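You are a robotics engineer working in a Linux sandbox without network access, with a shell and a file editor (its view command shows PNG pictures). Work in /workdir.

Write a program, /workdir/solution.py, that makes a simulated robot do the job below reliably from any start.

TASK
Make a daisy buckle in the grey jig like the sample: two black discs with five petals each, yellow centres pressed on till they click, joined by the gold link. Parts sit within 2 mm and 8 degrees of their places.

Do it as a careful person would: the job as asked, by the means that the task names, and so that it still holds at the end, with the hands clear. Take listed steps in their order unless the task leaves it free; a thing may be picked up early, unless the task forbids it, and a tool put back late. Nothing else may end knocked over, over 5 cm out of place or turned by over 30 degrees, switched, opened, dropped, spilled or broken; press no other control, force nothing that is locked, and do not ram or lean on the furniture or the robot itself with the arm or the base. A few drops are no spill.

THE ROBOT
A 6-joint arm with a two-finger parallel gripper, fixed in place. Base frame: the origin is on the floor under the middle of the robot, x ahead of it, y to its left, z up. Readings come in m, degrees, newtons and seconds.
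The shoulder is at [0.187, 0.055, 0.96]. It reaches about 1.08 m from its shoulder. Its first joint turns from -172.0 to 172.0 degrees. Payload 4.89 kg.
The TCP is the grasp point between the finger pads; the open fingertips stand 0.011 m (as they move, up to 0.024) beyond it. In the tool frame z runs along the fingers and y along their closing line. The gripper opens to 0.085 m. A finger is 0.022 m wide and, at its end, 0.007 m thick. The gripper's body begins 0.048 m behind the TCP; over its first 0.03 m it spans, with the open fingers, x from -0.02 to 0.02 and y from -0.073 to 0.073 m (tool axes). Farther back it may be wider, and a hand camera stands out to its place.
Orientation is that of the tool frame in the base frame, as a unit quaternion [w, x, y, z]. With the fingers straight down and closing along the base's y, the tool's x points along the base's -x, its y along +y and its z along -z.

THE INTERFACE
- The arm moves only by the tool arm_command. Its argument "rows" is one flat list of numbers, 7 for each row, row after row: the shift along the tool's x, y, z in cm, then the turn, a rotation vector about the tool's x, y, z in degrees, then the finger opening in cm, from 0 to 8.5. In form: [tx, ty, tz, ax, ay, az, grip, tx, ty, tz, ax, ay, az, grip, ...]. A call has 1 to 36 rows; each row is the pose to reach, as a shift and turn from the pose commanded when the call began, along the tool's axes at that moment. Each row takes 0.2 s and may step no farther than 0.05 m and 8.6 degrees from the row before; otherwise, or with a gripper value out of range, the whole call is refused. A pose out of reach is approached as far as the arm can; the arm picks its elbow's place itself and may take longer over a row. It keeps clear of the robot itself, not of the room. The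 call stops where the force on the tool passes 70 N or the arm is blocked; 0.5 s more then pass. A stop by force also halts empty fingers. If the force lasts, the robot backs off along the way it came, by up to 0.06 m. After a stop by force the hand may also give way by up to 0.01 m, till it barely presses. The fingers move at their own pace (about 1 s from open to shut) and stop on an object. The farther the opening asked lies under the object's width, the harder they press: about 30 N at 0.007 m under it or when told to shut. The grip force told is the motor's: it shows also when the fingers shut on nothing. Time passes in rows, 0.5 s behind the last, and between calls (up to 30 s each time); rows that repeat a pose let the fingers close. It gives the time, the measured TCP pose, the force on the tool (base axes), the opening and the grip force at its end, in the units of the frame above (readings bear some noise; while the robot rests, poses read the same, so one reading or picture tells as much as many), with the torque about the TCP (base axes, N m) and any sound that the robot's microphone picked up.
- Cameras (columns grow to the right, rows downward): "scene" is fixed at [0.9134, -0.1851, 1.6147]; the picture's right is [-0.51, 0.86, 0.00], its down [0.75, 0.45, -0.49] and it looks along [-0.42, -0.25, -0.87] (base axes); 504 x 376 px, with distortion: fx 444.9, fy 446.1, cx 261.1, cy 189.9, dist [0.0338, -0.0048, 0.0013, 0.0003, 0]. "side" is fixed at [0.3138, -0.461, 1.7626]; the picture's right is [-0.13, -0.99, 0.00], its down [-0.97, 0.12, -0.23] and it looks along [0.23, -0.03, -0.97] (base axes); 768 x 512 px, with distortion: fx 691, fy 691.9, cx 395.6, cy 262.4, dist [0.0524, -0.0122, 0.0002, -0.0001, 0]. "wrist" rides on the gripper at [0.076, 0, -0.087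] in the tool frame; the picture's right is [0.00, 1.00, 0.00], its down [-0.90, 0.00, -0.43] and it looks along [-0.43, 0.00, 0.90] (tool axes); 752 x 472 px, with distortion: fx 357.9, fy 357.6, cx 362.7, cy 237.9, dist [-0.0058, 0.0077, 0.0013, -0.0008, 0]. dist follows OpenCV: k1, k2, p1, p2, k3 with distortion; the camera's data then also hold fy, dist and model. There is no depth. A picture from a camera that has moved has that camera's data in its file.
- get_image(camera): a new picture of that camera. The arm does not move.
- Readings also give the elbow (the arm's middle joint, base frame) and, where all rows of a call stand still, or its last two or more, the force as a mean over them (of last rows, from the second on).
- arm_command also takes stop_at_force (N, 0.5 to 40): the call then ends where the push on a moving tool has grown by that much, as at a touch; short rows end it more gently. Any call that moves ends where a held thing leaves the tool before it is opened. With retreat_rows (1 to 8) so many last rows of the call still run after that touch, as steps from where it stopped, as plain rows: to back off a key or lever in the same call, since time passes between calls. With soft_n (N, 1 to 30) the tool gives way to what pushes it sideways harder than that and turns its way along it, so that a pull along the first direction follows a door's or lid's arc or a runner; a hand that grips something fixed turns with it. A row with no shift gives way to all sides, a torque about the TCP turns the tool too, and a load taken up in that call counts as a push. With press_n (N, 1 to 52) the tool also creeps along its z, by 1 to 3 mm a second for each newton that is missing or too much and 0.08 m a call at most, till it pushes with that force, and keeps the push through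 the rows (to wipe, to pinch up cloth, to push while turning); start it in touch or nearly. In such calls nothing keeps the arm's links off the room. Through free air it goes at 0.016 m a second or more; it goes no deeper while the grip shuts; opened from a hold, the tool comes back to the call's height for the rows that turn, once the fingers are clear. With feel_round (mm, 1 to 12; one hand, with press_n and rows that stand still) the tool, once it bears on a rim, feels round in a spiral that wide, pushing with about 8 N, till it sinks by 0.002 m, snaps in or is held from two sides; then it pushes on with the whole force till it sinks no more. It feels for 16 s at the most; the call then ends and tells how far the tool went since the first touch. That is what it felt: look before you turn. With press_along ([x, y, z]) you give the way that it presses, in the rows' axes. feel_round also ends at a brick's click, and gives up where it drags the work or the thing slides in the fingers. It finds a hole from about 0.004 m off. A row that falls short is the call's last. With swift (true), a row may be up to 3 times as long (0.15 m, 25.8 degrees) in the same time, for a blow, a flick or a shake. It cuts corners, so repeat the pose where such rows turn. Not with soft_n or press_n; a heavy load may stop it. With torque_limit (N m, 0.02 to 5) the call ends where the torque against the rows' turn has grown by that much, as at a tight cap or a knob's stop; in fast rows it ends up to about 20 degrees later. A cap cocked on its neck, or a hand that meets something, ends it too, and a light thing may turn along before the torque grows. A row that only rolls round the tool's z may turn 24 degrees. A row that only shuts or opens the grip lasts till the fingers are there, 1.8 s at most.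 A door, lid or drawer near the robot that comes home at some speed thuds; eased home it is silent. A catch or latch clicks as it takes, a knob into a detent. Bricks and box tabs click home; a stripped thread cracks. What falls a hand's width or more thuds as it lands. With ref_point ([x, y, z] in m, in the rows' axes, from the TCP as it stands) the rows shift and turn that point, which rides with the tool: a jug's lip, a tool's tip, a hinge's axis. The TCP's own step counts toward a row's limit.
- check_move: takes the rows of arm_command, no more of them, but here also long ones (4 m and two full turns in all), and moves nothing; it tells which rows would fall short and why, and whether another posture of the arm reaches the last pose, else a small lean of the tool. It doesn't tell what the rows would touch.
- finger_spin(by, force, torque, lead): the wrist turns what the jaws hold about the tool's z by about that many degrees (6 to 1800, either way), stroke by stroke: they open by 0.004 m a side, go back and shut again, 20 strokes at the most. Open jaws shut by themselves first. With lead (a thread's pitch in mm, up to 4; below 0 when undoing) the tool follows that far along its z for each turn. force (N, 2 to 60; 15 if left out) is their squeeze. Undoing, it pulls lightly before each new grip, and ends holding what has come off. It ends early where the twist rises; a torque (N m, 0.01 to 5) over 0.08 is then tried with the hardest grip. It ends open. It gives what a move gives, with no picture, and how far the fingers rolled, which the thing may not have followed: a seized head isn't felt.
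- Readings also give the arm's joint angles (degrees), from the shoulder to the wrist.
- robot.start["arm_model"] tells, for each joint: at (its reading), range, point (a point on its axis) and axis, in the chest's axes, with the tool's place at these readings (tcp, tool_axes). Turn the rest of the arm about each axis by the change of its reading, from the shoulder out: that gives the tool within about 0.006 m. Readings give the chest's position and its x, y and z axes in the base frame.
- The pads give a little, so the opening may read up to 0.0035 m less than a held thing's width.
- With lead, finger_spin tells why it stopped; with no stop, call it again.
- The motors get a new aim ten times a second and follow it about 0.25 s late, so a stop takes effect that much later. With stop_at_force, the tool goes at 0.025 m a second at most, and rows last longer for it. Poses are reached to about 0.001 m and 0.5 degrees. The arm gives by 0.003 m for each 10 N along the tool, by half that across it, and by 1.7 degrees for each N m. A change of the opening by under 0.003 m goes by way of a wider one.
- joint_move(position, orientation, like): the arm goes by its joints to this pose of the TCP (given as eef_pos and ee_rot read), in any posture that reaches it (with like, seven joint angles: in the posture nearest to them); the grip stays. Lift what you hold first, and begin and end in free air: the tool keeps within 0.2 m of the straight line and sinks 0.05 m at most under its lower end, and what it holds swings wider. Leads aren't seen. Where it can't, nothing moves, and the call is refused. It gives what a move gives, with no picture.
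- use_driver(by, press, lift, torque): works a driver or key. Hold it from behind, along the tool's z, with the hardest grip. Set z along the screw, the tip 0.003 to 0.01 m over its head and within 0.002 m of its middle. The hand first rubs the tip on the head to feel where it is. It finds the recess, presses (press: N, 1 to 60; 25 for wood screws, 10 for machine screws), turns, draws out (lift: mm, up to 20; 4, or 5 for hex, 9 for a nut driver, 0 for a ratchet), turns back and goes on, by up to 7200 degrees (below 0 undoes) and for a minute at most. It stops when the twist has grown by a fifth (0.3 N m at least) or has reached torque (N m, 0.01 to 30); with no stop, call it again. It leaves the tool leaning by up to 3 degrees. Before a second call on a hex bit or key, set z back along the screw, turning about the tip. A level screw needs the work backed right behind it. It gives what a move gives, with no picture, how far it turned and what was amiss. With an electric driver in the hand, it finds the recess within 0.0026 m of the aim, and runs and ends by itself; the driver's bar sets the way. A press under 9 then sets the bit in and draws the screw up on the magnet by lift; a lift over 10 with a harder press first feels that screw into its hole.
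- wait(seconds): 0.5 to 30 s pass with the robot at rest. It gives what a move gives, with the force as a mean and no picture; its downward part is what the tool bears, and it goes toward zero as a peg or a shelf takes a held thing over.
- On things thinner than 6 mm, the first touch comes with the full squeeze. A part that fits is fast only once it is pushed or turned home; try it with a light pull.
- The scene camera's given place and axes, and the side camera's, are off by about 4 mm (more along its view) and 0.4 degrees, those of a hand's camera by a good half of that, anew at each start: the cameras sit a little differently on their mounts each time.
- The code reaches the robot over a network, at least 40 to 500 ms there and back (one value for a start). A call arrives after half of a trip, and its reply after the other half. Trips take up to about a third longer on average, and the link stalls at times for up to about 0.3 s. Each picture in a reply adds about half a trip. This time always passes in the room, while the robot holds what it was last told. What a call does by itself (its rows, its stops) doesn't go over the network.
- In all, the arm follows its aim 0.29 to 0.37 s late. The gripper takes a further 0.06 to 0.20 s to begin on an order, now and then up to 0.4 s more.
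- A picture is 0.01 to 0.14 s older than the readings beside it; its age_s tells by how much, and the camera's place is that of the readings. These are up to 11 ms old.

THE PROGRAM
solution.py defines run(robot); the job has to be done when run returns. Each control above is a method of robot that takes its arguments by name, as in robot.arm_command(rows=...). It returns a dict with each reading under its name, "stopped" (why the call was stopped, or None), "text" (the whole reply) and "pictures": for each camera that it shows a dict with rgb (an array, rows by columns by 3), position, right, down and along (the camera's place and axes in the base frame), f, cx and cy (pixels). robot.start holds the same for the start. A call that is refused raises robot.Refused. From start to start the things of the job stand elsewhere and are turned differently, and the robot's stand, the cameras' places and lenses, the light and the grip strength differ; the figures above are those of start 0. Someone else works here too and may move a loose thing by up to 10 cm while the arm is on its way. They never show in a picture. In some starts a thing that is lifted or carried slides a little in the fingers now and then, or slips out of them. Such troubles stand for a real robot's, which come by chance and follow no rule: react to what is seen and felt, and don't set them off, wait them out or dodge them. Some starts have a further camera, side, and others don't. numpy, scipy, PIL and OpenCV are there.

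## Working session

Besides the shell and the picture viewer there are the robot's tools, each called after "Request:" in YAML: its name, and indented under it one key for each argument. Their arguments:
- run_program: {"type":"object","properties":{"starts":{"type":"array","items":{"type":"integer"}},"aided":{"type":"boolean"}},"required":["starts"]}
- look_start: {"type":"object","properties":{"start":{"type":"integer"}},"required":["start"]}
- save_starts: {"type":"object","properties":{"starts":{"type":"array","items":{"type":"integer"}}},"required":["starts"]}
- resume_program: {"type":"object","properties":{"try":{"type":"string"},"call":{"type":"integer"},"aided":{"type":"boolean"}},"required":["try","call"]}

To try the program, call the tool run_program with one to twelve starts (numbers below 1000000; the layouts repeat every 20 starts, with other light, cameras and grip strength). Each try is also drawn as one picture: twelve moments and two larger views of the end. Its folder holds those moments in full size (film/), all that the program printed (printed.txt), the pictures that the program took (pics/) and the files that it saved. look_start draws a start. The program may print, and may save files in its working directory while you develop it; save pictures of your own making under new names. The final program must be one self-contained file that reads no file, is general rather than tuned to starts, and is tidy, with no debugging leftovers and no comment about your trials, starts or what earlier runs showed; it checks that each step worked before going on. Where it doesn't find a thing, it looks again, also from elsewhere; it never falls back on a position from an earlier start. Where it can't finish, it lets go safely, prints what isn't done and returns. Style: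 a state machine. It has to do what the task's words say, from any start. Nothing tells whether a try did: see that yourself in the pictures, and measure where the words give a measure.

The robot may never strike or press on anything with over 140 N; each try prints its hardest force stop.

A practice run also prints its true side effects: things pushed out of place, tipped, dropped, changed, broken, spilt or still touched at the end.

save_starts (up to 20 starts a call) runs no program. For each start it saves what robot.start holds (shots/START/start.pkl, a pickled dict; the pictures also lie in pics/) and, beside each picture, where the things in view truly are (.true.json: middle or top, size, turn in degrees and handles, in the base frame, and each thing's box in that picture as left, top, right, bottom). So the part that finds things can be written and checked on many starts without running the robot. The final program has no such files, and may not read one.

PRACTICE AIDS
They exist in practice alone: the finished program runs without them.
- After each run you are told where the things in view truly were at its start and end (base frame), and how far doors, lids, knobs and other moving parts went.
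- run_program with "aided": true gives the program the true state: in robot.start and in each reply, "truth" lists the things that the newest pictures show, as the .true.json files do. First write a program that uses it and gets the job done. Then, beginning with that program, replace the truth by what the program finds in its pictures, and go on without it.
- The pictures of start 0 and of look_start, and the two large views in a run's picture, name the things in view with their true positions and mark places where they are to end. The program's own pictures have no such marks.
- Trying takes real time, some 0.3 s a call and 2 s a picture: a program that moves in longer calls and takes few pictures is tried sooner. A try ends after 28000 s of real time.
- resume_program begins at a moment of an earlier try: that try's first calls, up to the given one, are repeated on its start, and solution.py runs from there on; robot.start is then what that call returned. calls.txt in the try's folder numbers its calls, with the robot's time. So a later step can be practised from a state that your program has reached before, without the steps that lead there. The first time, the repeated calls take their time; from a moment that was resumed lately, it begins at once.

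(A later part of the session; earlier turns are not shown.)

```bash
cd /workdir && cat src/p2_view.py src/p3_parts.py
```

```text
# ---------------------------------------------------------------- pictures

class View:
    """A picture with its camera's model."""

    def __init__(self, picture, mount=None, opening=None):
        self.rgb = np.asarray(picture["rgb"], np.float32)
        u, _, vt = np.linalg.svd(np.array([picture["right"], picture["down"], picture["along"]]).T)
        self.given = Pose(1000 * np.array(picture["position"]), u @ vt)
        self.focal = np.array([picture["f"], picture.get("fy", picture["f"])])
        self.middle = np.array([picture["cx"], picture["cy"]])
        self.dist = np.array(picture.get("dist", np.zeros(5)), float)
        self.correct(np.zeros(6) if mount is None else mount)
        self.clear = np.zeros(self.rgb.shape[:2], np.uint8)
        self.clear[3:-3, 3:-3] = 1
        if opening is not None:
            self.hide_fingers(opening)

    def correct(self, mount):
        """Apply the camera's offset on its mount: a shift and a rotation vector."""
        self.camera = self.given @ Pose(np.array(mount[:3]), turn(mount[3:]))

    def hide_fingers(self, opening):
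        down = np.cross(CAMERA_ALONG, [0, 1, 0])
        on_tool = Pose(CAMERA_AT, np.array([[0, 1, 0], down, CAMERA_ALONG]).T)
        tool = self.given @ on_tool.inverse()
        inner, tip = opening / 2, finger_reach(opening)
        pad = [(x, y, z) for x in (-11.3, 11.3) for y in (inner - 0.3, inner + 7.8) for z in (tip + 0.3, tip - 38)]
        link = [(x, y, z) for x in (-9, 9) for y, z in ((inner, tip - 9), (inner + 13, tip - 11),
                                                        (inner, tip - 40), (inner + 19, tip - 36))]
        knuckle = [(x, y, z) for x in (-18, 18) for y, z in ((inner - 1, tip - 34), (inner + 29, tip - 40),
                                                             (inner - 1, -60), (inner + 50, -60))]
        palm = [(x, y, z) for x in (-20, 20) for y in (0, 30) for z in (-48, -65)]
        for block in (pad, link, knuckle, palm):
            for side in (-1, 1):
                corners = self.project(tool(np.array(block) * [1, side, 1]))
                cv2.fillConvexPoly(self.clear, cv2.convexHull(np.round(corners).astype(np.int32)), 0)

    def project(self, points):
        q = (np.asarray(points, float) - self.camera.p) @ self.camera.R
        depth = np.maximum(q[..., 2], 1.0)
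        x, y = np.clip(q[..., 0] / depth, -3, 3), np.clip(q[..., 1] / depth, -3, 3)
        k1, k2, p1, p2, k3 = self.dist
        r2 = x * x + y * y
        r2c = np.minimum(r2, 2.0)
        gain = 1 + r2c * (k1 + r2c * (k2 + r2c * k3))
        return self.middle + self.focal * np.stack([x * gain + 2 * p1 * x * y + p2 * (r2 + 2 * x * x),
                                                    y * gain + 2 * p2 * x * y + p1 * (r2 + 2 * y * y)], -1)

    def locate(self, pixel, z):
        """The point at that height which shows at the pixel."""
        matrix = np.array([[self.focal[0], 0, self.middle[0]], [0, self.focal[1], self.middle[1]], [0, 0, 1]])
        x, y = cv2.undistortPoints(np.reshape(pixel, (1, 1, 2)).astype(float), matrix, self.dist)[0, 0]
        ray = self.camera.R @ [x, y, 1]
        return self.camera.p + ray * (z - self.camera.p[2]) / ray[2]

    def sample(self, pixels):
        """The colours at an array (rows, columns, 2) of pixel places."""
        colours = cv2.remap(self.rgb, pixels.astype(np.float32), None, cv2.INTER_CUBIC,
                            borderMode=cv2.BORDER_REPLICATE)
        return np.maximum(colours, 0) + 6

    def colours(self, points):
        return self.sample(self.project(points)[None])[0]

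    def faces(self, point, normal):
        return unit(self.camera.p - point) @ normal > 0.45

    def sees(self, pixels):
        x, y = np.moveaxis(np.round(pixels).astype(int), -1, 0)
        return self.clear[np.clip(y, 0, self.clear.shape[0] - 1), np.clip(x, 0, self.clear.shape[1] - 1)] > 0


def warmth(colours):
    """Log ratio of red to blue: grey lies about 0.5 under the wood's, yellow as much above it."""
    return np.log(colours[..., 0] / colours[..., 2])


# ---------------------------------------------------------------- edge models

class Drawing:
    """Level edges of a thing, as points with the direction in which the thing ends there."""

    def __init__(self, *curves):
        self.points = np.vstack([points for points, _ in curves])
        self.outward = np.vstack([outward for _, outward in curves])

    def edges(self, pose, view):
        pixels = view.project(pose(self.points))
        along = view.project(pose(self.points + 0.1 * np.cross(UP, self.outward))) - pixels
        return self.points, unit(along)[:, ::-1] * [-1, 1]


class Solid:
    """A convex thing, whose edges in a picture are its silhouette and the drawing on its top."""

    def __init__(self, corners, drawing=None):
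        self.corners, self.drawing = np.array(corners, float), drawing

    def silhouette(self, pose, view, count):
        pixels = view.project(pose(self.corners)).astype(np.float32)
        ring = cv2.convexHull(pixels, returnPoints=False)[:, 0]
        ring = np.r_[ring, ring[0]]
        sides = np.diff(pixels[ring], axis=0)
        ends = np.r_[0, np.cumsum(np.linalg.norm(sides, axis=1))]
        places = (np.arange(count) + 0.5) * ends[-1] / count
        points = np.stack([np.interp(places, ends, self.corners[ring, k]) for k in range(3)], 1)
        return points, unit(sides[np.searchsorted(ends, places) - 1])[:, ::-1] * [1, -1]

    def edges(self, pose, view, count=48):
        edges = [self.silhouette(pose, view, count)]
        if self.drawing and view.faces(pose.p, pose.R[:, 2]):
            edges.append(self.drawing.edges(pose, view))
        return [np.vstack(column) for column in zip(*edges)]

    def resting(self, point, R, floor):
        """The pose over the point in which the thing touches the floor."""
        return Pose(at_height(point, floor - (self.corners @ R[2]).min()), R)


def unit(vectors):
    return vectors / np.maximum(np.linalg.norm(vectors, axis=-1, keepdims=True), 1e-9)


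def arc(middle, radius, z, start=0.0, end=360.0, count=24):
    outward = np.array([heading(a) for a in start + (np.arange(count) + 0.5) * (end - start) / count])
    return at_height(middle, z) + radius * outward, outward


def lines(corners, z, pitch, closed=True):
    """Edges along a polygon whose corners run counter-clockwise."""
    corners = np.array([at_height(corner, z) for corner in corners])
    points, outward = [], []
    for a, b in zip(corners if closed else corners[:-1], np.roll(corners, -1, 0)):
        count = max(1, int(np.linalg.norm(b - a) / pitch))
        points += [a + (b - a) * (k + 0.5) / count for k in range(count)]
        outward += [unit(np.cross(b - a, UP))] * count
    return np.array(points), np.array(outward)


def rectangle(half_x, half_y):
    return [(half_x, half_y), (-half_x, half_y), (-half_x, -half_y), (half_x, -half_y)]


def find_edges(view, pixels, normals, reach, channels):
    """For each expected edge: how many pixels along its normal the edge lies, and its contrast."""
    steps = np.arange(-reach - 1.5, reach + 1.6, 0.5)
    across = pixels[:, None] + steps[:, None] * normals[:, None]
    along = normals[:, None, ::-1] * [1, -1]
    profile = sum(view.sample(across + k * along) for k in (-1, 0, 1))
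    slope = np.linalg.norm((profile[:, 4:] - profile[:, :-4]) * channels / profile.mean(1, keepdims=True), axis=2)
    steps = steps[3:-3]
    before, peak, after = slope[:, :-2], slope[:, 1:-1], slope[:, 2:]
    merit = np.where((peak >= before) & (peak >= after), peak, 0) / (1 + (steps / reach) ** 2)
    best = np.arange(len(pixels)), merit.argmax(1)
    before, peak, after = before[best], peak[best], after[best]
    offsets = steps[best[1]] + 0.25 * np.clip((after - before) / (2 * peak - before - after + 1e-6), -1, 1)
    return offsets, peak * (merit[best] > 0)


@dataclass
class Fit:
    pose: Pose
    score: float     # the share of the visible edges that the pictures bear out
    seen: float      # the share of the edges that was visible
    mount: np.ndarray = None


LEVEL = (20, 20, 0, 0, 0, 20)


def fit(model, pose, views, freedom=LEVEL, reaches=(4, 2, 1.5), channels=(1, 1, 1), mount=None):
    """Bring the model's edges onto those in the pictures.

    freedom tells how far the pose may shift along and turn about the base's axes,
    and channels how much red, green and blue count for an edge.
    With mount, the camera's offset on its mount is fitted too."""
    spread = np.array(freedom, float) if mount is None else np.r_[freedom, 3, 3, 3, 0.4, 0.4, 0.4]
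    free = np.flatnonzero(spread)
    start = pose

    def apply(values):
        change = np.zeros(12)
        change[free] = values
        if mount is not None:
            for view in views:
                view.correct(mount + change[6:])
        return Pose(start.p + change[:3], turn(change[3:6]) @ start.R), change[6:]

    def observe(reach):
        found = []
        for view in views:
            points, normals = model.edges(pose, view)
            pixels = view.project(pose(points))
            offsets, contrast = find_edges(view, pixels, normals, reach, channels)
            visible = view.sees(pixels + 2 * normals) & view.sees(pixels - 2 * normals)
            found.append((view, points, normals, ((pixels * normals).sum(1) + offsets), visible,
                          visible * np.minimum(contrast / 0.15, 1)))
        return found

    def misfit(values):
        trial, _ = apply(values)
        return np.concatenate([(view.project(trial(points)) * normals).sum(1) - place
                               for view, points, normals, place, _, _ in found])

    values = np.zeros(len(free))
    for reach in reaches:
        found = observe(reach)
        trust = np.concatenate([entry[5] for entry in found])
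        error = misfit(values)
        jacobian = np.array([(misfit(values + 0.01 * e) - error) / 0.01 for e in np.eye(len(free))]).T
        step = np.zeros(len(free))
        for scale in np.geomspace(reach, 0.4, 6):
            weighted = jacobian.T * trust / (1 + ((error + jacobian @ step) / scale) ** 2)
            step = -np.linalg.solve(weighted @ jacobian + np.diag(spread[free] ** -2.0),
                                    weighted @ error + values / spread[free] ** 2)
        values = values + step
        pose, change = apply(values)
    found = observe(2)
    trust, visible = (np.concatenate([entry[k] for entry in found]) for k in (5, 4))
    error = misfit(values)
    swell = np.clip(np.median(error[visible]), -0.5, 0.5) if visible.any() else 0
    score = (trust / (1 + ((error - swell) / 0.7) ** 2)).sum() / max(visible.sum(), 1)
    return Fit(pose, float(score), float(visible.mean()), None if mount is None else mount + change)


# ---------------------------------------------------------------- the parts

def stack(*layers):
    """Corners of a solid from (outline, z) layers."""
    return np.vstack([np.c_[np.asarray(outline)[:, :2], np.full(len(outline), z)] for outline, z in layers])


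def circle(radius):
    return arc((0, 0), radius, 0, count=36)[0]


def hole(middle, radius, z):
    points, outward = arc(middle, radius, z, count=16)
    return points, -outward


class DiscShape(Solid):
    """A disc and its tab, which points along x."""

    def __init__(self, lowest=-4.0):
        super().__init__(stack((circle(29), lowest), (circle(29), 4.0)),
                         Drawing(lines([(30.5, -7), (40, -7), (40, 7), (30.5, 7)], 0.4, 1.5, closed=False)))

    def silhouette(self, pose, view, count):
        points, normals = super().silhouette(pose, view, 3 * count // 2)
        rim = (points[:, 0] < 0) | (abs(points[:, 1]) > 8.5)
        return points[rim], normals[rim]


def petal_shape(lowest=-5.0):
    half = np.array([(-8.8, 1.5), (-5, 3.6), (-0.3, 5.3), (4, 5.9), (7.4, 4.5), (9.2, 1.8)])
    outline = 0.99 * np.vstack([half * [1, -1], half[::-1]])
    return Solid(stack((outline, lowest), (outline, 3.2), (0.65 * outline, 4.9)))


@dataclass(eq=False)
class Kind:
    """A kind of part. Its frame sits half its height up; a petal's x points to its round end."""
    name: str
    shape: Solid
    height: float
    radius: float
    tint: tuple      # weights of log red, green and blue under which it outshines its surroundings
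    rests: dict      # the ways in which it may lie, each with its orientations
    tips: float      # how high over its foot the fingertips have to stay for it to be seated
    entry: float     # how high over its seat it rests if it misses the recess or the pin
    sunk: float      # how high over its seat it is at most once it has found it
    plain: float     # the match of its outline, from straight above, that shows it to lie on level ground
    channels: tuple = (1, 1, 1)     # how much red, green and blue count for its outline


UPRIGHT, FLIPPED = [np.eye(3)], [rot("x", 180)]
BLACK, WHITE, YELLOW = (-1, 0, 0), (0, 0, 1), (0.7, 0.3, -1)
LEAST_CONTRAST = {BLACK: 0.8, WHITE: 0.13, YELLOW: 0.5}

DISC = Kind("disc", DiscShape(), 8.0, 29.0, BLACK, {"upright": UPRIGHT}, 4.2, 3.0, 0.9, 0.7)
PETAL = Kind("petal", petal_shape(), 10.0, 9.0, WHITE,
             {"upright": UPRIGHT, "flipped": FLIPPED,
              "side": [rot("y", -20) @ rot("x", roll) for roll in (90, -90)]}, 3.5, 2.5, 0.9, 0.79)
CENTRE = Kind("centre", Solid(stack((circle(6.4), -6), (circle(6.4), 3.3), (circle(4.2), 5.9))), 12.0, 6.5, YELLOW,
              {"upright": UPRIGHT, "flipped": FLIPPED, "side": [rot("x", 90)]},
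              6.0, 5.0, 3.9, 0.6, (0.7, 0.7, 1.4))
LINK = Kind("link", Solid(stack((rectangle(12.9, 6.4), -4.5), (rectangle(12.9, 6.4), 4.3)),
                          Drawing(hole((8, 0), 3, 4.3), hole((-8, 0), 3, 4.3))), 9.0, 13.0, YELLOW,
            {"upright": UPRIGHT, "side": [rot("x", 90)]}, 2.0, 8.0, 0.9, 0.62)
KINDS = DISC, PETAL, CENTRE, LINK

JIG_HALF = (85.0, 42.0)
JIG_TOP = 11.0
POCKET_AT = 43.0
JIG_EDGES = Drawing(lines(rectangle(*JIG_HALF), JIG_TOP, 5),
                    arc((POCKET_AT, 0), 29.7, JIG_TOP, -160, 160), arc((-POCKET_AT, 0), 29.7, JIG_TOP, 20, 340))
JIG_STUDS = np.array([(0, 32, JIG_TOP), (0, -32, JIG_TOP)])
TILE_HALF = (100.0, 82.5)
TILE_TOP = 6.0
TILE_EDGES = Drawing(lines(rectangle(*TILE_HALF), TILE_TOP, 6))

# The discs' places in the jig's frame, and the other parts' places in the frame of their disc.
POCKETS = [Pose.level((POCKET_AT, 0, 12), 180), Pose.level((-POCKET_AT, 0, 12), 0)]
RECESSES = [Pose.level(16.8 * heading(angle) + 7.2 * UP, angle) for angle in (180, 108, -108, 36, -36)]
ON_CENTRE_PIN = Pose.level(11.2 * UP, 0)
ON_TAB_PIN = np.array([35.0, 0.0, 5.2])
SUNK_SHAPES = {DISC: DiscShape(lowest=-1.0), PETAL: petal_shape(lowest=-3.0)}


# ---------------------------------------------------------------- finding things

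@dataclass(eq=False)
class Part:
    kind: Kind
    pose: Pose
    lie: str = "upright"
    score: float = 0.0
    sure: bool = False      # whether its kind is known from a close look
    level: bool = False     # whether it is known to lie on level ground


def hole_evidence(view, pose, middle):
    inside, around = (view.colours(pose(circle(radius) + middle))[:, 0].mean() for radius in (1.2, 4.6))
    return float(np.clip((np.log(around / inside) - 0.25) / 0.15, -1, 1))


def mark_evidence(view, part):
    """From -1 to 1: whether a petal's groove or another part's holes show where the pose has them."""
    pose = part.pose
    if part.kind is PETAL and view.faces(pose.p, pose.R[:, 2]):
        across = np.arange(-3, 3.1, 0.5)
        grid = np.array([(x, y, 4.3) for y in across for x in range(-3, 7)])
        profile = np.log(view.colours(pose(grid)).sum(1)).reshape(len(across), -1).mean(1)
        depth = ((profile[:-8] + profile[8:]) / 2 - profile[4:-4]).max()
        return float(np.clip((depth - 0.016) / 0.012, -1, 1))
    if part.kind is CENTRE and view.faces(pose.p, -pose.R[:, 2]):
        return hole_evidence(view, pose, (0, 0, -6))
    if part.kind is LINK and view.faces(pose.p, pose.R[:, 2]):
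        return min(hole_evidence(view, pose, (x, 0, 4.3)) for x in (-8, 8))
    return 0.0


def match_outline(view, kind, point, floor, within, lies, yaw_step):
    """For each way of lying, the pose near the point whose outline best matches the picture."""
    middle = np.round(view.project(at_height(point, floor + kind.height / 2)))
    scale = view.focal[0] / np.linalg.norm(view.camera.p - at_height(point, floor))
    slack = int(np.ceil(within * scale))
    half = slack + int(2.2 * (kind.radius + 4) * scale)
    grid = middle + np.stack(np.meshgrid(*[np.arange(-half, half + 1)] * 2), -1)
    tint = cv2.GaussianBlur(np.log(view.sample(grid)) @ np.float32(kind.tint), (0, 0), 1.0)
    slope_y, slope_x = np.gradient(tint) * view.sees(grid)
    shifts = np.stack(np.meshgrid(*[np.arange(-slack, slack + 1, 1 + slack // 16)] * 2), -1).reshape(-1, 2)

    def match(lie, R):
        pose = kind.shape.resting(point, R, floor)
        points, normals = kind.shape.edges(pose, view, 28)
        pixels = np.round(view.project(pose(points)) - middle).astype(int) + half
        x, y = np.moveaxis(np.clip(pixels + shifts[:, None], 0, 2 * half), -1, 0)
        fall = -(slope_x[y, x] * normals[:, 0] + slope_y[y, x] * normals[:, 1])
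        scores = (fall / (abs(fall) + 0.04)).mean(1)
        place = view.locate(view.project(pose.p) + shifts[scores.argmax()], pose.p[2])
        return Part(kind, Pose(place, R), lie, float(scores.max()))

    return [max((match(lie, rot("z", yaw) @ R) for yaw in range(0, 360, yaw_step)), key=lambda part: part.score)
            for lie in lies for R in kind.rests[lie]]


def best_guess(guesses, views):
    """Fit each guess to the pictures and take the one that they bear out best."""
    parts = []
    for guess in guesses:
        found = fit(guess.kind.shape, guess.pose, views, reaches=(4, 3, 2, 1.5), channels=guess.kind.channels)
        parts.append(Part(guess.kind, found.pose, guess.lie, found.score * min(1, found.seen / 0.6)))
    return max(parts, key=lambda part: part.score + 0.3 * np.clip(sum(mark_evidence(v, part) for v in views), -1, 1))


def side_turns(kind):
    """The turns about the vertical after which a part on its side looks much the same from above."""
    return range(0, 360, 90 if kind is CENTRE else 180)


def look_alikes(part):
    if part.lie != "side":
        return [part]
    return [Part(part.kind, Pose(part.pose.p, rot("z", part.pose.yaw + turned) @ R), "side")
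            for turned in side_turns(part.kind) for R in part.kind.rests["side"]]


def identify(view, tint, point, floor):
    """The part of this tint near the point, and the way it lies, from a picture taken straight above it."""
    guesses = [guess for kind in KINDS if kind.tint == tint
               for guess in match_outline(view, kind, point, floor(point), 13, kind.rests, 6 if kind is DISC else 15)]
    for guess in guesses:
        height = guess.kind.shape.resting(guess.pose.p, guess.pose.R, floor(guess.pose.p)).p[2]
        guess.pose = Pose(view.locate(view.project(guess.pose.p), height), guess.pose.R)
    return best_guess([alike for guess in guesses for alike in look_alikes(guess)], [view])


def find_top(part, from_above, from_sides):
    """Which way round a part lies on its side."""
    return best_guess([best_guess(look_alikes(part), [from_above] + from_sides)], [from_above])


def wood_colour(view, points):
    """The colour of the table top, which most of the points have to lie on."""
    pixels = view.project(points)
    colours = view.sample(pixels)[view.sees(pixels)]
    if len(colours) < 50:
        return np.ones(3, np.float32)
    colours = colours[colours[:, 0] > 0.5 * np.percentile(colours[:, 0], 90)]
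    warm = warmth(colours)
    return np.median(colours[abs(warm - np.sort(warm)[int(0.65 * len(warm))]) < 0.08], axis=0)


def has_colour(colours, tint):
    """Which of the colours, taken relative to the wood's, are of the tint."""
    if tint == BLACK:
        return colours[..., 0] < 0.5
    if tint == YELLOW:
        return (warmth(colours) > 0.2) & (colours[..., 0] > 0.35)
    return (warmth(colours) < -0.15) & (colours[..., 2] > 0.75)


class Plan:
    """A level grid on the table, on which pictures are laid over one another."""

    def __init__(self, middle, half, cell):
        self.cell = cell
        x, y = np.meshgrid(*[np.arange(-h, h + cell / 2, cell) for h in half])
        self.grid = at_height(middle, TABLE) + np.stack([x, y, 0 * x], -1)

    def cells(self, points):
        """Row and column indices of the cells nearest to the points."""
        index = np.round((np.asarray(points) - self.grid[0, 0]) / self.cell).astype(int)
        return np.clip(index[..., 1], 0, len(self.grid) - 1), np.clip(index[..., 0], 0, self.grid.shape[1] - 1)

    def layers(self, views, height, feature):
        """A feature of the colours, which are taken relative to the wood's: one masked layer a picture."""
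        layers = []
        for view in views:
            pixels = view.project(self.grid + height * UP)
            colours = view.sample(pixels) / wood_colour(view, self.grid[::3, ::3])
            layers.append(np.ma.array(feature(colours), mask=~view.sees(pixels)))
        return np.ma.stack(layers)

    def blur(self, image, size):
        return cv2.GaussianBlur(np.float32(image), (0, 0), size / self.cell)

    def find_slab(self, views, half, top):
        """The pose of the grey rectangle of this size, and how clearly it shows."""
        grey = self.layers(views, top, lambda c: warmth(c) < -0.2).mean(0).filled(0)
        grey *= self.layers(views, top, lambda c: c[..., 0] > 0.35).mean(0).filled(0)
        size = int((np.hypot(*half) + 15) / self.cell)
        x, y = np.meshgrid(*[self.cell * np.arange(-size, size + 1)] * 2)
        best = None, 0.0
        for yaw in range(0, 180, 3):
            c, s, _ = heading(yaw)
            outside = np.maximum(abs(c * x + s * y) - half[0], abs(c * y - s * x) - half[1])
            inner, ring = outside < 0, (outside > 3) & (outside < 12)
            match = cv2.filter2D(np.float32(grey), -1, np.float32(inner / inner.sum() - ring / ring.sum()))
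            _, peak, _, (i, j) = cv2.minMaxLoc(match)
            if peak > best[1]:
                best = Pose.level(self.grid[j, i], yaw), peak
        return best

    def spots(self, views, tint, height):
        """Where a patch of the tint and of about a part's size is bounded on all sides."""
        radii = np.arange(*((22, 34) if tint == BLACK else (4.5, 13)), self.cell) / self.cell
        size = int(radii[-1]) + 1

        def enclosure(colours):
            slope_y, slope_x = np.gradient(self.blur(np.log(colours) @ np.float32(tint), 1.0), self.cell)
            falls = []
            for x, y, _ in map(heading, range(0, 360, 20)):
                spoke = np.zeros((2 * size + 1,) * 2, np.uint8)
                spoke[np.round(size + y * radii).astype(int), np.round(size + x * radii).astype(int)] = 1
                falls.append(np.maximum(cv2.dilate(np.float32(-x * slope_x - y * slope_y), spoke), 0))
            weakest = np.sort(falls, axis=0)[:12]
            return self.blur((weakest / (weakest + 0.03)).mean(0), 1.5)

        strength = np.float32(self.layers(views, height, enclosure).max(0).filled(0))
        peaks = (strength == cv2.dilate(strength, np.ones((2 * size + 1,) * 2, np.uint8))) & (strength > 0.55)
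        return self.grid[peaks][np.argsort(-strength[peaks])][:40]


def glimpse(views, tint, spot, floor):
    """What the nearest of some pictures from afar suggests to lie at the spot."""
    kinds = [kind for kind in KINDS if kind.tint == tint]
    around = at_height(spot, floor + 5) + 1.2 * circle(kinds[-1].radius)[::3]
    view = min(views, key=lambda view: spacing(view.camera.p, spot) - 1000 * view.sees(view.project(around)).mean())
    return max((match_outline(view, kind, spot, floor, 9, ["upright"], 20)[0] for kind in kinds),
               key=lambda part: part.score + 0.3 * mark_evidence(view, part))
```

```bash
cd /workdir && cat src/p4_place.py
```

```text
# ---------------------------------------------------------------- the workplace

SUPPLIES_FROM = 80.0     # jars, a glass and other supplies stand this far behind the jig's middle
SAMPLE_FROM = -215.0     # the sample stands on its easel this far to the right of it


@dataclass(eq=False)
class Seat:
    """A part's place in the buckle."""
    kind: Kind
    on: list             # the seats of the discs that bear it
    local: Pose = None
    found: Pose = None   # where the part was last seen sitting
    filled: bool = False
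    clicked: bool = False


class Workplace:
    """What is known of the table: jig, tile, seats, loose parts and the clutter round them."""

    def __init__(self, jig, tile):
        self.jig = jig
        self.slabs = [(jig, JIG_HALF, JIG_TOP)] + ([(tile, TILE_HALF, TILE_TOP)] if tile else [])
        self.discs = [Seat(DISC, [], pocket) for pocket in POCKETS]
        self.seats = (self.discs + [Seat(PETAL, [disc], recess) for disc in self.discs for recess in RECESSES]
                      + [Seat(CENTRE, [disc], ON_CENTRE_PIN) for disc in self.discs] + [Seat(LINK, self.discs)])
        self.loose = []
        self.plan = Plan(jig.p + (0, 80, 0), (280, 520), 4.0)
        self.heights = np.full(self.plan.grid.shape[:2], 130.0, np.float32)
        self.ceilings = []
        # The glass and the brown card cannot be told from the table, so whole zones are kept clear.
        x, y, _ = np.moveaxis(self.plan.grid - jig.p, -1, 0)
        self.zones = TABLE + np.select([x > SUPPLIES_FROM, (x > -135) & (y < SAMPLE_FROM)], [105, 85], 0)

    def seat_pose(self, seat):
        if seat.kind is DISC:
            return self.jig @ seat.local
        if seat.kind is LINK:
            a, b = (disc.found(ON_TAB_PIN) for disc in seat.on)
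            return Pose.level((a + b) / 2, bearing(b - a))
        return seat.on[0].found @ seat.local

    def seated(self):
        return [Part(seat.kind, seat.found) for seat in self.seats if seat.filled]

    def on_jig(self, points, margin=0.0):
        return np.all(abs(self.jig.inverse()(points)[..., :2]) < np.add(JIG_HALF, margin), axis=-1)

    def floor(self, points, margin=0.0):
        """The height of the table, the tile, the jig or a seated disc under the points."""
        points = np.asarray(points)
        heights = np.full(points.shape[:-1], TABLE)
        for pose, half, top in self.slabs:
            inside = np.all(abs(pose.inverse()(points)[..., :2]) < np.add(half, margin), axis=-1)
            heights = np.where(inside, TABLE + top, heights)
        for disc in self.discs:
            if disc.filled:
                inside = np.linalg.norm((points - disc.found.p)[..., :2], axis=-1) < DISC.radius + margin
                heights = np.where(inside, disc.found.p[2] + 4.3, heights)
        return heights

    def wood(self, view):
        points = self.plan.grid[::2, ::2]
        return wood_colour(view, points[self.floor(points, 12) == TABLE][None])

    def shows(self, view, part):
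        """Whether the picture has the part's colour where its top should be, and not on the ground round it."""
        kind, middle = part.kind, part.pose.p
        top = view.colours(middle + circle({DISC: 17, CENTRE: 4.4}.get(kind, 2.5)) + 0.4 * kind.height * UP)
        ring = middle + circle(kind.radius + 6)
        ring[:, 2] = self.floor(ring)
        same_ground = ring[:, 2] == self.floor(middle, -3)
        around = view.colours(ring[same_ground] if same_ground.sum() > 4 else ring)
        contrast = np.median(np.log(top) @ kind.tint) - np.median(np.log(around) @ kind.tint)
        coloured = has_colour(top / self.wood(view), kind.tint).mean()
        return contrast > LEAST_CONTRAST[kind.tint] and coloured > (0.85 if kind is DISC else 0.6)

    def among_supplies(self, point):
        return point[0] > self.jig.p[0] + SUPPLIES_FROM + 15

    def in_work_area(self, part):
        """The sample and the spare clay shapes lie outside this area, and the jig's studs are no parts."""
        x, y, _ = part.pose.p - self.jig.p
        stud = min(spacing(part.pose.p, stud) for stud in self.jig(JIG_STUDS)) < 8 and part.score < 0.6
        return -215 < x < 185 and (-400 if part.kind is DISC or x < -135 else SAMPLE_FROM) < y < 530 and not stud

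    def search(self, views, plan, height):
        """The things that look like parts in these pictures."""
        parts = []
        for tint in (BLACK, WHITE, YELLOW):
            for spot in plan.spots(views, tint, height):
                part = glimpse(views, tint, spot, self.floor(spot))
                if part.score > (0.5 if self.on_jig(part.pose.p) else 0.35) and self.in_work_area(part):
                    votes = [self.shows(view, part) for view in views
                             if view.sees(view.project(part.pose.p + circle(0.8 * part.kind.radius))).all()]
                    if sum(votes) > (0.6 if self.among_supplies(spot) else 0.3) * len(votes):
                        parts.append(part)
        parts.sort(key=lambda part: -part.score)
        return [part for i, part in enumerate(parts) if not any(same_thing(part, other) for other in parts[:i])]

    def carve(self, view):
        """Lower the bound on the clutter's height wherever the picture sees through to the bare table."""
        colours = (cv2.GaussianBlur(view.rgb, (0, 0), 1.5) + 6) / self.wood(view)
        red, green, blue = np.moveaxis(np.log(colours), -1, 0)
        bare = np.uint8((abs(red - blue) < 0.2) & (abs(green - (red + blue) / 2) < 0.07) & (abs(red + 0.2) < 0.6))
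        for pose, half, top in self.slabs:
            outline = rectangle(half[0] + 2, half[1] + 2)
            corners = view.project(pose(stack((outline, 0), (outline, top))))
            cv2.fillConvexPoly(bare, cv2.convexHull(np.round(corners).astype(np.int32)), 1)
        bare = cv2.morphologyEx(bare, cv2.MORPH_OPEN, np.ones((7, 7), np.uint8)) & view.clear
        for z in range(0, 130, 10):
            free = cv2.remap(bare, np.float32(view.project(self.plan.grid + z * UP)), None, cv2.INTER_NEAREST) > 0
            self.heights[free] = np.minimum(self.heights[free], z)

    def map_clutter(self):
        """Turn the carved heights into ceilings that keep the hand off by several margins."""
        table = np.zeros(self.heights.shape, np.uint8)
        cv2.fillConvexPoly(table, cv2.convexHull(cv2.findNonZero(np.uint8(self.heights == 0))), 1)
        heights = self.heights * cv2.erode(table, disk(3), borderValue=0)
        for part in self.loose + self.seated():
            if part.sure or not self.among_supplies(part.pose.p):
                heights[np.linalg.norm((self.plan.grid - part.pose.p)[..., :2], axis=-1) < part.kind.radius + 12] = 0
        heights = cv2.morphologyEx(heights, cv2.MORPH_OPEN, disk(1))
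        self.ceilings = [(weight, TABLE + cv2.dilate(heights, disk(cells))) for weight, cells in
                         ((1.0, 1), (0.15, 4), (0.02, 10))]
        self.ceilings += [(0.03, self.zones), (0.15, cv2.erode(np.float32(self.zones), disk(6)))]

    def clutter_cost(self, points):
        cells = self.plan.cells(points)
        return sum(weight * np.clip((ceiling[cells] - points[:, 2]) / 10, 0, 1).sum()
                   for weight, ceiling in self.ceilings)

    def is_clear(self, points):
        return np.all(points[:, 2] > self.zones[self.plan.cells(points)]) and self.clutter_cost(points) < 0.5

    def crowding(self, points, part):
        """How many of the points run into parts other than this one."""
        count = 0
        for others, margin in ((self.loose, 4.0), (self.seated(), 0.3)):
            for other in others:
                if not same_thing(part, other):
                    frame = Pose.level(other.pose.p, other.pose.yaw).inverse()
                    local = frame(points) / (abs(frame(other.pose(other.kind.shape.corners))).max(0) + margin)
                    count += np.sum((np.hypot(local[:, 0], local[:, 1]) < 1) & (local[:, 2] < 1))
        return count

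    def room(self, part):
        """For each cell of the plan, how far the table round it is bare, but for this part."""
        points = self.plan.grid
        taken = (self.heights > 0) | (self.floor(points) > TABLE)
        for other in [part] + self.loose:
            near = np.linalg.norm((points - other.pose.p)[..., :2], axis=-1) < other.kind.radius + 12
            taken = taken & ~(near & (self.floor(points) == TABLE)) if other is part else taken | near
        return self.plan.cell * cv2.distanceTransform(np.uint8(~taken), cv2.DIST_L2, 5)

    def free_spots(self, part):
        """Points before the jig and the tile that have room for the part and the fingers, and how much room."""
        points = self.plan.grid[::4, ::4]
        x, y, _ = np.moveaxis(points - self.jig.p, -1, 0)
        room = np.where((x < 20) & (y > -140) & (y < 440), self.room(part)[::4, ::4], 0)
        free = room >= min(part.kind.radius + 40, 0.8 * room.max())
        return points[free], room[free]


def disk(radius):
    return cv2.getStructuringElement(cv2.MORPH_ELLIPSE, (2 * radius + 1,) * 2)


def same_thing(a, b):
    return a.kind.tint == b.kind.tint and spacing(a.pose.p, b.pose.p) < max(a.kind.radius, b.kind.radius) + 2


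# ---------------------------------------------------------------- planning grasps

@dataclass
class Grasp:
    part: Part
    hand: Pose       # the tool as it takes hold
    held: Pose       # the part in the tool's frame
    yaw: float
    lean: float
    width: float
    opening: float
    cost: float
    shut: float = 0.0       # the opening to which the fingers are told to close


@dataclass
class Transfer:
    grasp: Grasp
    target: Pose         # the part as it is let go
    seat: Seat = None    # None where the part is set down on the table
    swings: tuple = ()   # the hand's orientations by which the part is rolled over on the spot

    @property
    def release(self):
        return self.target @ self.grasp.held.inverse()


ROLL = 65.0      # a part let go with the hand leaning this far falls on to its next face
BANK = 7.0       # the fingers' closing line slopes this much along a petal that lies on its tapering side
HOVER = 9.0      # from this height a part is lowered on to the table


class Planner:
    """Chooses how to take hold of a part and where to bring it."""

    def __init__(self, arm, place):
        self.arm, self.place = arm, place
        self.random = np.random.default_rng(0)
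        self.failures = 0      # since the last success; the more, the more varied are the grasps that are tried

    def workable(self, hand):
        return self.arm.reaches(hand, hand.shifted(25 * UP))

    def grasp(self, part, yaw, lean, ahead, tips, play=10.0, bank=0.0):
        """The grasp whose pads' middle lies ahead of the part's along yaw, with the tips that high over its foot."""
        R = hand_down(yaw, lean) @ rot("x", bank)
        corners = part.pose(part.kind.shape.corners)
        across = (corners - part.pose.p) @ R[:, 1]
        width, middle = np.ptp(across), part.pose.p + R[:, 1] * (across.max() + across.min()) / 2
        contact = corners[across > across.max() - 0.3].mean(0) + corners[across < across.min() + 0.3].mean(0)
        hand = Pose(at_height(middle + ahead * heading(yaw), 0) - finger_reach(width) * R[:, 2], R)
        ends = hand(np.vstack([fingertips(width), fingertips(width + play)]))
        lowest = np.maximum(self.place.floor(ends, 1.5) + min(tips, 0.8), corners[:, 2].min() + tips)
        hand = hand.shifted((lowest - ends[:, 2]).max() * UP)
        end = hand(finger_reach(width) * UP)
        off_middle = (contact / 2 - end) @ heading(yaw)
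        bite = part.pose.p[2] + 3.2 - end[2] + off_middle * np.tan(np.radians(lean))
        points = hand(hand_points(width + play))
        cost = (self.place.clutter_cost(points) + 3 * self.place.crowding(points, part) + abs(lean) / 10
                + 2 * max(0, 3 - bite) ** 2 + 5 * max(0, abs(off_middle) - 8) + (10 - play) / 3
                + 1.5 * self.failures * self.random.random())
        held = hand.inverse() @ part.pose
        return Grasp(part, hand, held, yaw, lean, width, width + play, cost)

    def seating_grasps(self, part):
        """The grasps with which the fingers fit between the part's neighbours in the buckle."""
        kind, leans = part.kind, (0, -7, 7, -14, 14)
        if kind is PETAL:
            ways = [(turned, lean, ahead) for turned, ahead in ((0, 7.5), (180, -7.5)) for lean in leans]
        elif kind is LINK:
            ways = [(turned, lean, 0) for turned in (0, 180) for lean in leans]
        elif kind is CENTRE:
            ways = [(turned, 0, 0) for turned in range(0, 360, 30)]
        else:
            ways = [(side + turned, lean, ahead) for side in (0, 180) for turned in (0, 22, -22, 44, -44)
                    for lean, ahead in ((0, 0), (-8, 5), (-15, 7))]
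        grasps = [self.grasp(part, part.pose.yaw + turned, lean, ahead, kind.tips) for turned, lean, ahead in ways]
        for grasp in grasps:
            in_view = grasp.held.R[0, 0] * {PETAL: -1, DISC: 1}.get(kind, 0)
            grasp.cost += 0.8 * (in_view < 0)
        return grasps

    def moving_grasps(self, part):
        """Grasps that serve to bring the part to a better place."""
        is_round = part.kind is DISC or part.kind is CENTRE and part.lie != "side"
        grasps = []
        for turned in range(0, 360, 15):
            if part.kind is DISC and abs(heading(turned)[0]) < 0.7:
                continue
            askew = 0 if is_round else abs(wrap(4 * turned)) / 4
            for lean, ahead, play in product((0, -12, -24), (0, 6, -6), (10, 5)):
                grasp = self.grasp(part, part.pose.yaw + turned, lean, ahead, 1.5, play)
                grasp.cost += askew / 6 + (part.kind is PETAL and grasp.width > 15) * (8 if part.lie == "side" else 2)
                grasps.append(grasp)
        return grasps

    def rolling_grasps(self, part):
        """Grasps at the pads' front edge, about whose closing line the part can be tipped towards upright."""
        if part.lie == "side":
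            yaw = bearing(-part.pose.R[:, 2])
            bank = -BANK * (part.kind is PETAL) * np.sign(heading(yaw + 90) @ part.pose.R[:, 0])
            grasps = [self.grasp(part, yaw, 0, -7, 0.5, 7, bank)]
        else:
            grasps = [self.grasp(part, part.pose.yaw + turned, -9, -7, 0.8)
                      for turned in (range(0, 360, 30) if part.kind is CENTRE else (90, -90))]
        if part.kind is PETAL:
            for grasp in grasps:
                grasp.shut = grasp.width - 4.5      # held by its ends, a petal shoots out of a hard grip
        return grasps

    def best(self, grasps):
        return next((grasp for grasp in sorted(grasps, key=lambda g: g.cost) if self.workable(grasp.hand)), None)

    def seating(self, part, seats):
        spins = {CENTRE: range(0, 360, 30), LINK: (0, 180)}.get(part.kind, (0,))
        options = []
        for grasp in self.seating_grasps(part):
            if self.workable(grasp.hand):
                for seat in seats:
                    for spin in spins:
                        transfer = Transfer(grasp, self.place.seat_pose(seat) @ Pose.level(0 * UP, spin), seat)
                        hand = transfer.release
                        cost = (grasp.cost + self.place.clutter_cost(hand(hand_points(grasp.width + 4)))
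                                + 0.3 * hand.R[0, 0] + np.linalg.norm(turn_between(hand.R, grasp.hand.R)) / 600)
                        options.append((cost, transfer))
        options.sort(key=lambda option: option[0])
        return next((transfer for _, transfer in options if self.workable(transfer.release)), None)

    def hindrance(self, hand, grasp):
        """The cost of what is in the way of the hand at this pose."""
        points = hand(hand_points(grasp.opening))
        return (self.place.clutter_cost(points) + 3 * self.place.crowding(points, grasp.part)
                + 3 * np.sum(points[:, 2] < self.place.floor(points, 5) - 1))

    def resting(self, grasp, spot, R):
        """The hand in the orientation R, with the part over the spot and touching the table."""
        corners = np.vstack([grasp.held(grasp.part.kind.shape.corners), fingertips(grasp.width)])
        return Pose(at_height(spot - R @ grasp.held.p, TABLE - (corners @ R[2]).min()), R)

    def rolling(self, part):
        """Tip the part over where it lies, after turning it to where the hand has room to lean."""
        if self.place.room(part)[self.place.plan.cells(part.pose.p)] < 28:
            return None
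        grasps = self.rolling_grasps(part)
        options = []
        for grasp, turned in product(grasps, range(-150, 151, 30) if len(grasps) < 3 else (0,)):
            swings = rot("z", turned) @ grasp.hand.R, hand_down(grasp.yaw + turned, ROLL)
            way = [grasp.hand.shifted(HOVER * UP)]
            for R in swings:
                way += way[-1].swung(R, grasp.held.p, 25)
            hand = self.resting(grasp, part.pose.p, swings[-1])
            cost = grasp.cost + max(self.hindrance(pose, grasp) for pose in way + [hand]) + abs(turned) / 90
            options.append((cost, [grasp.hand, *way, hand, hand.shifted(50 * UP)],
                            Transfer(replace(grasp, cost=cost), hand @ grasp.held, swings=swings)))
        options.sort(key=lambda option: option[0])
        return next((transfer for _, way, transfer in options if self.arm.reaches(*way)), None)

    def setting_down(self, grasp):
        """Bring the part to a free spot of the table."""
        spots, rooms = self.place.free_spots(grasp.part)
        shoulder = self.arm.kinematics.points[0]
        awkward = [spacing(spot, grasp.hand.p) / 100 + abs(spacing(spot, shoulder) - 620) / 60 + max(0, 65 - room) / 12
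                   + self.place.clutter_cost(spot + circle(70) + 60 * UP) for spot, room in zip(spots, rooms)]
        options = []
        for i, turned in product(np.argsort(awkward)[:40], range(0, 360, 30)):
            hand = self.resting(grasp, spots[i], rot("z", turned) @ grasp.hand.R)
            options.append((awkward[i] + self.hindrance(hand, grasp) + self.random.random(), hand))
        options.sort(key=lambda option: option[0])
        return next((Transfer(grasp, hand @ grasp.held) for _, hand in options if self.workable(hand)), None)

    def plan(self, part, seats):
        """Seat the part if it can be done at once; else roll it or bring it to a better place first."""
        transfer = None
        if part.level and part.lie != "upright":
            transfer = self.rolling(part)
        elif part.level and seats:
            transfer = self.seating(part, seats)
        if transfer is None or transfer.grasp.cost > 7 + self.failures:
            grasp = self.best(self.moving_grasps(part))
            if grasp and (transfer is None or grasp.cost + 5 < transfer.grasp.cost):
                transfer = self.setting_down(grasp) or transfer
        if transfer is None:
            raise Setback(f"a {part.kind.name} lies where the hand cannot take it")
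        return transfer
```

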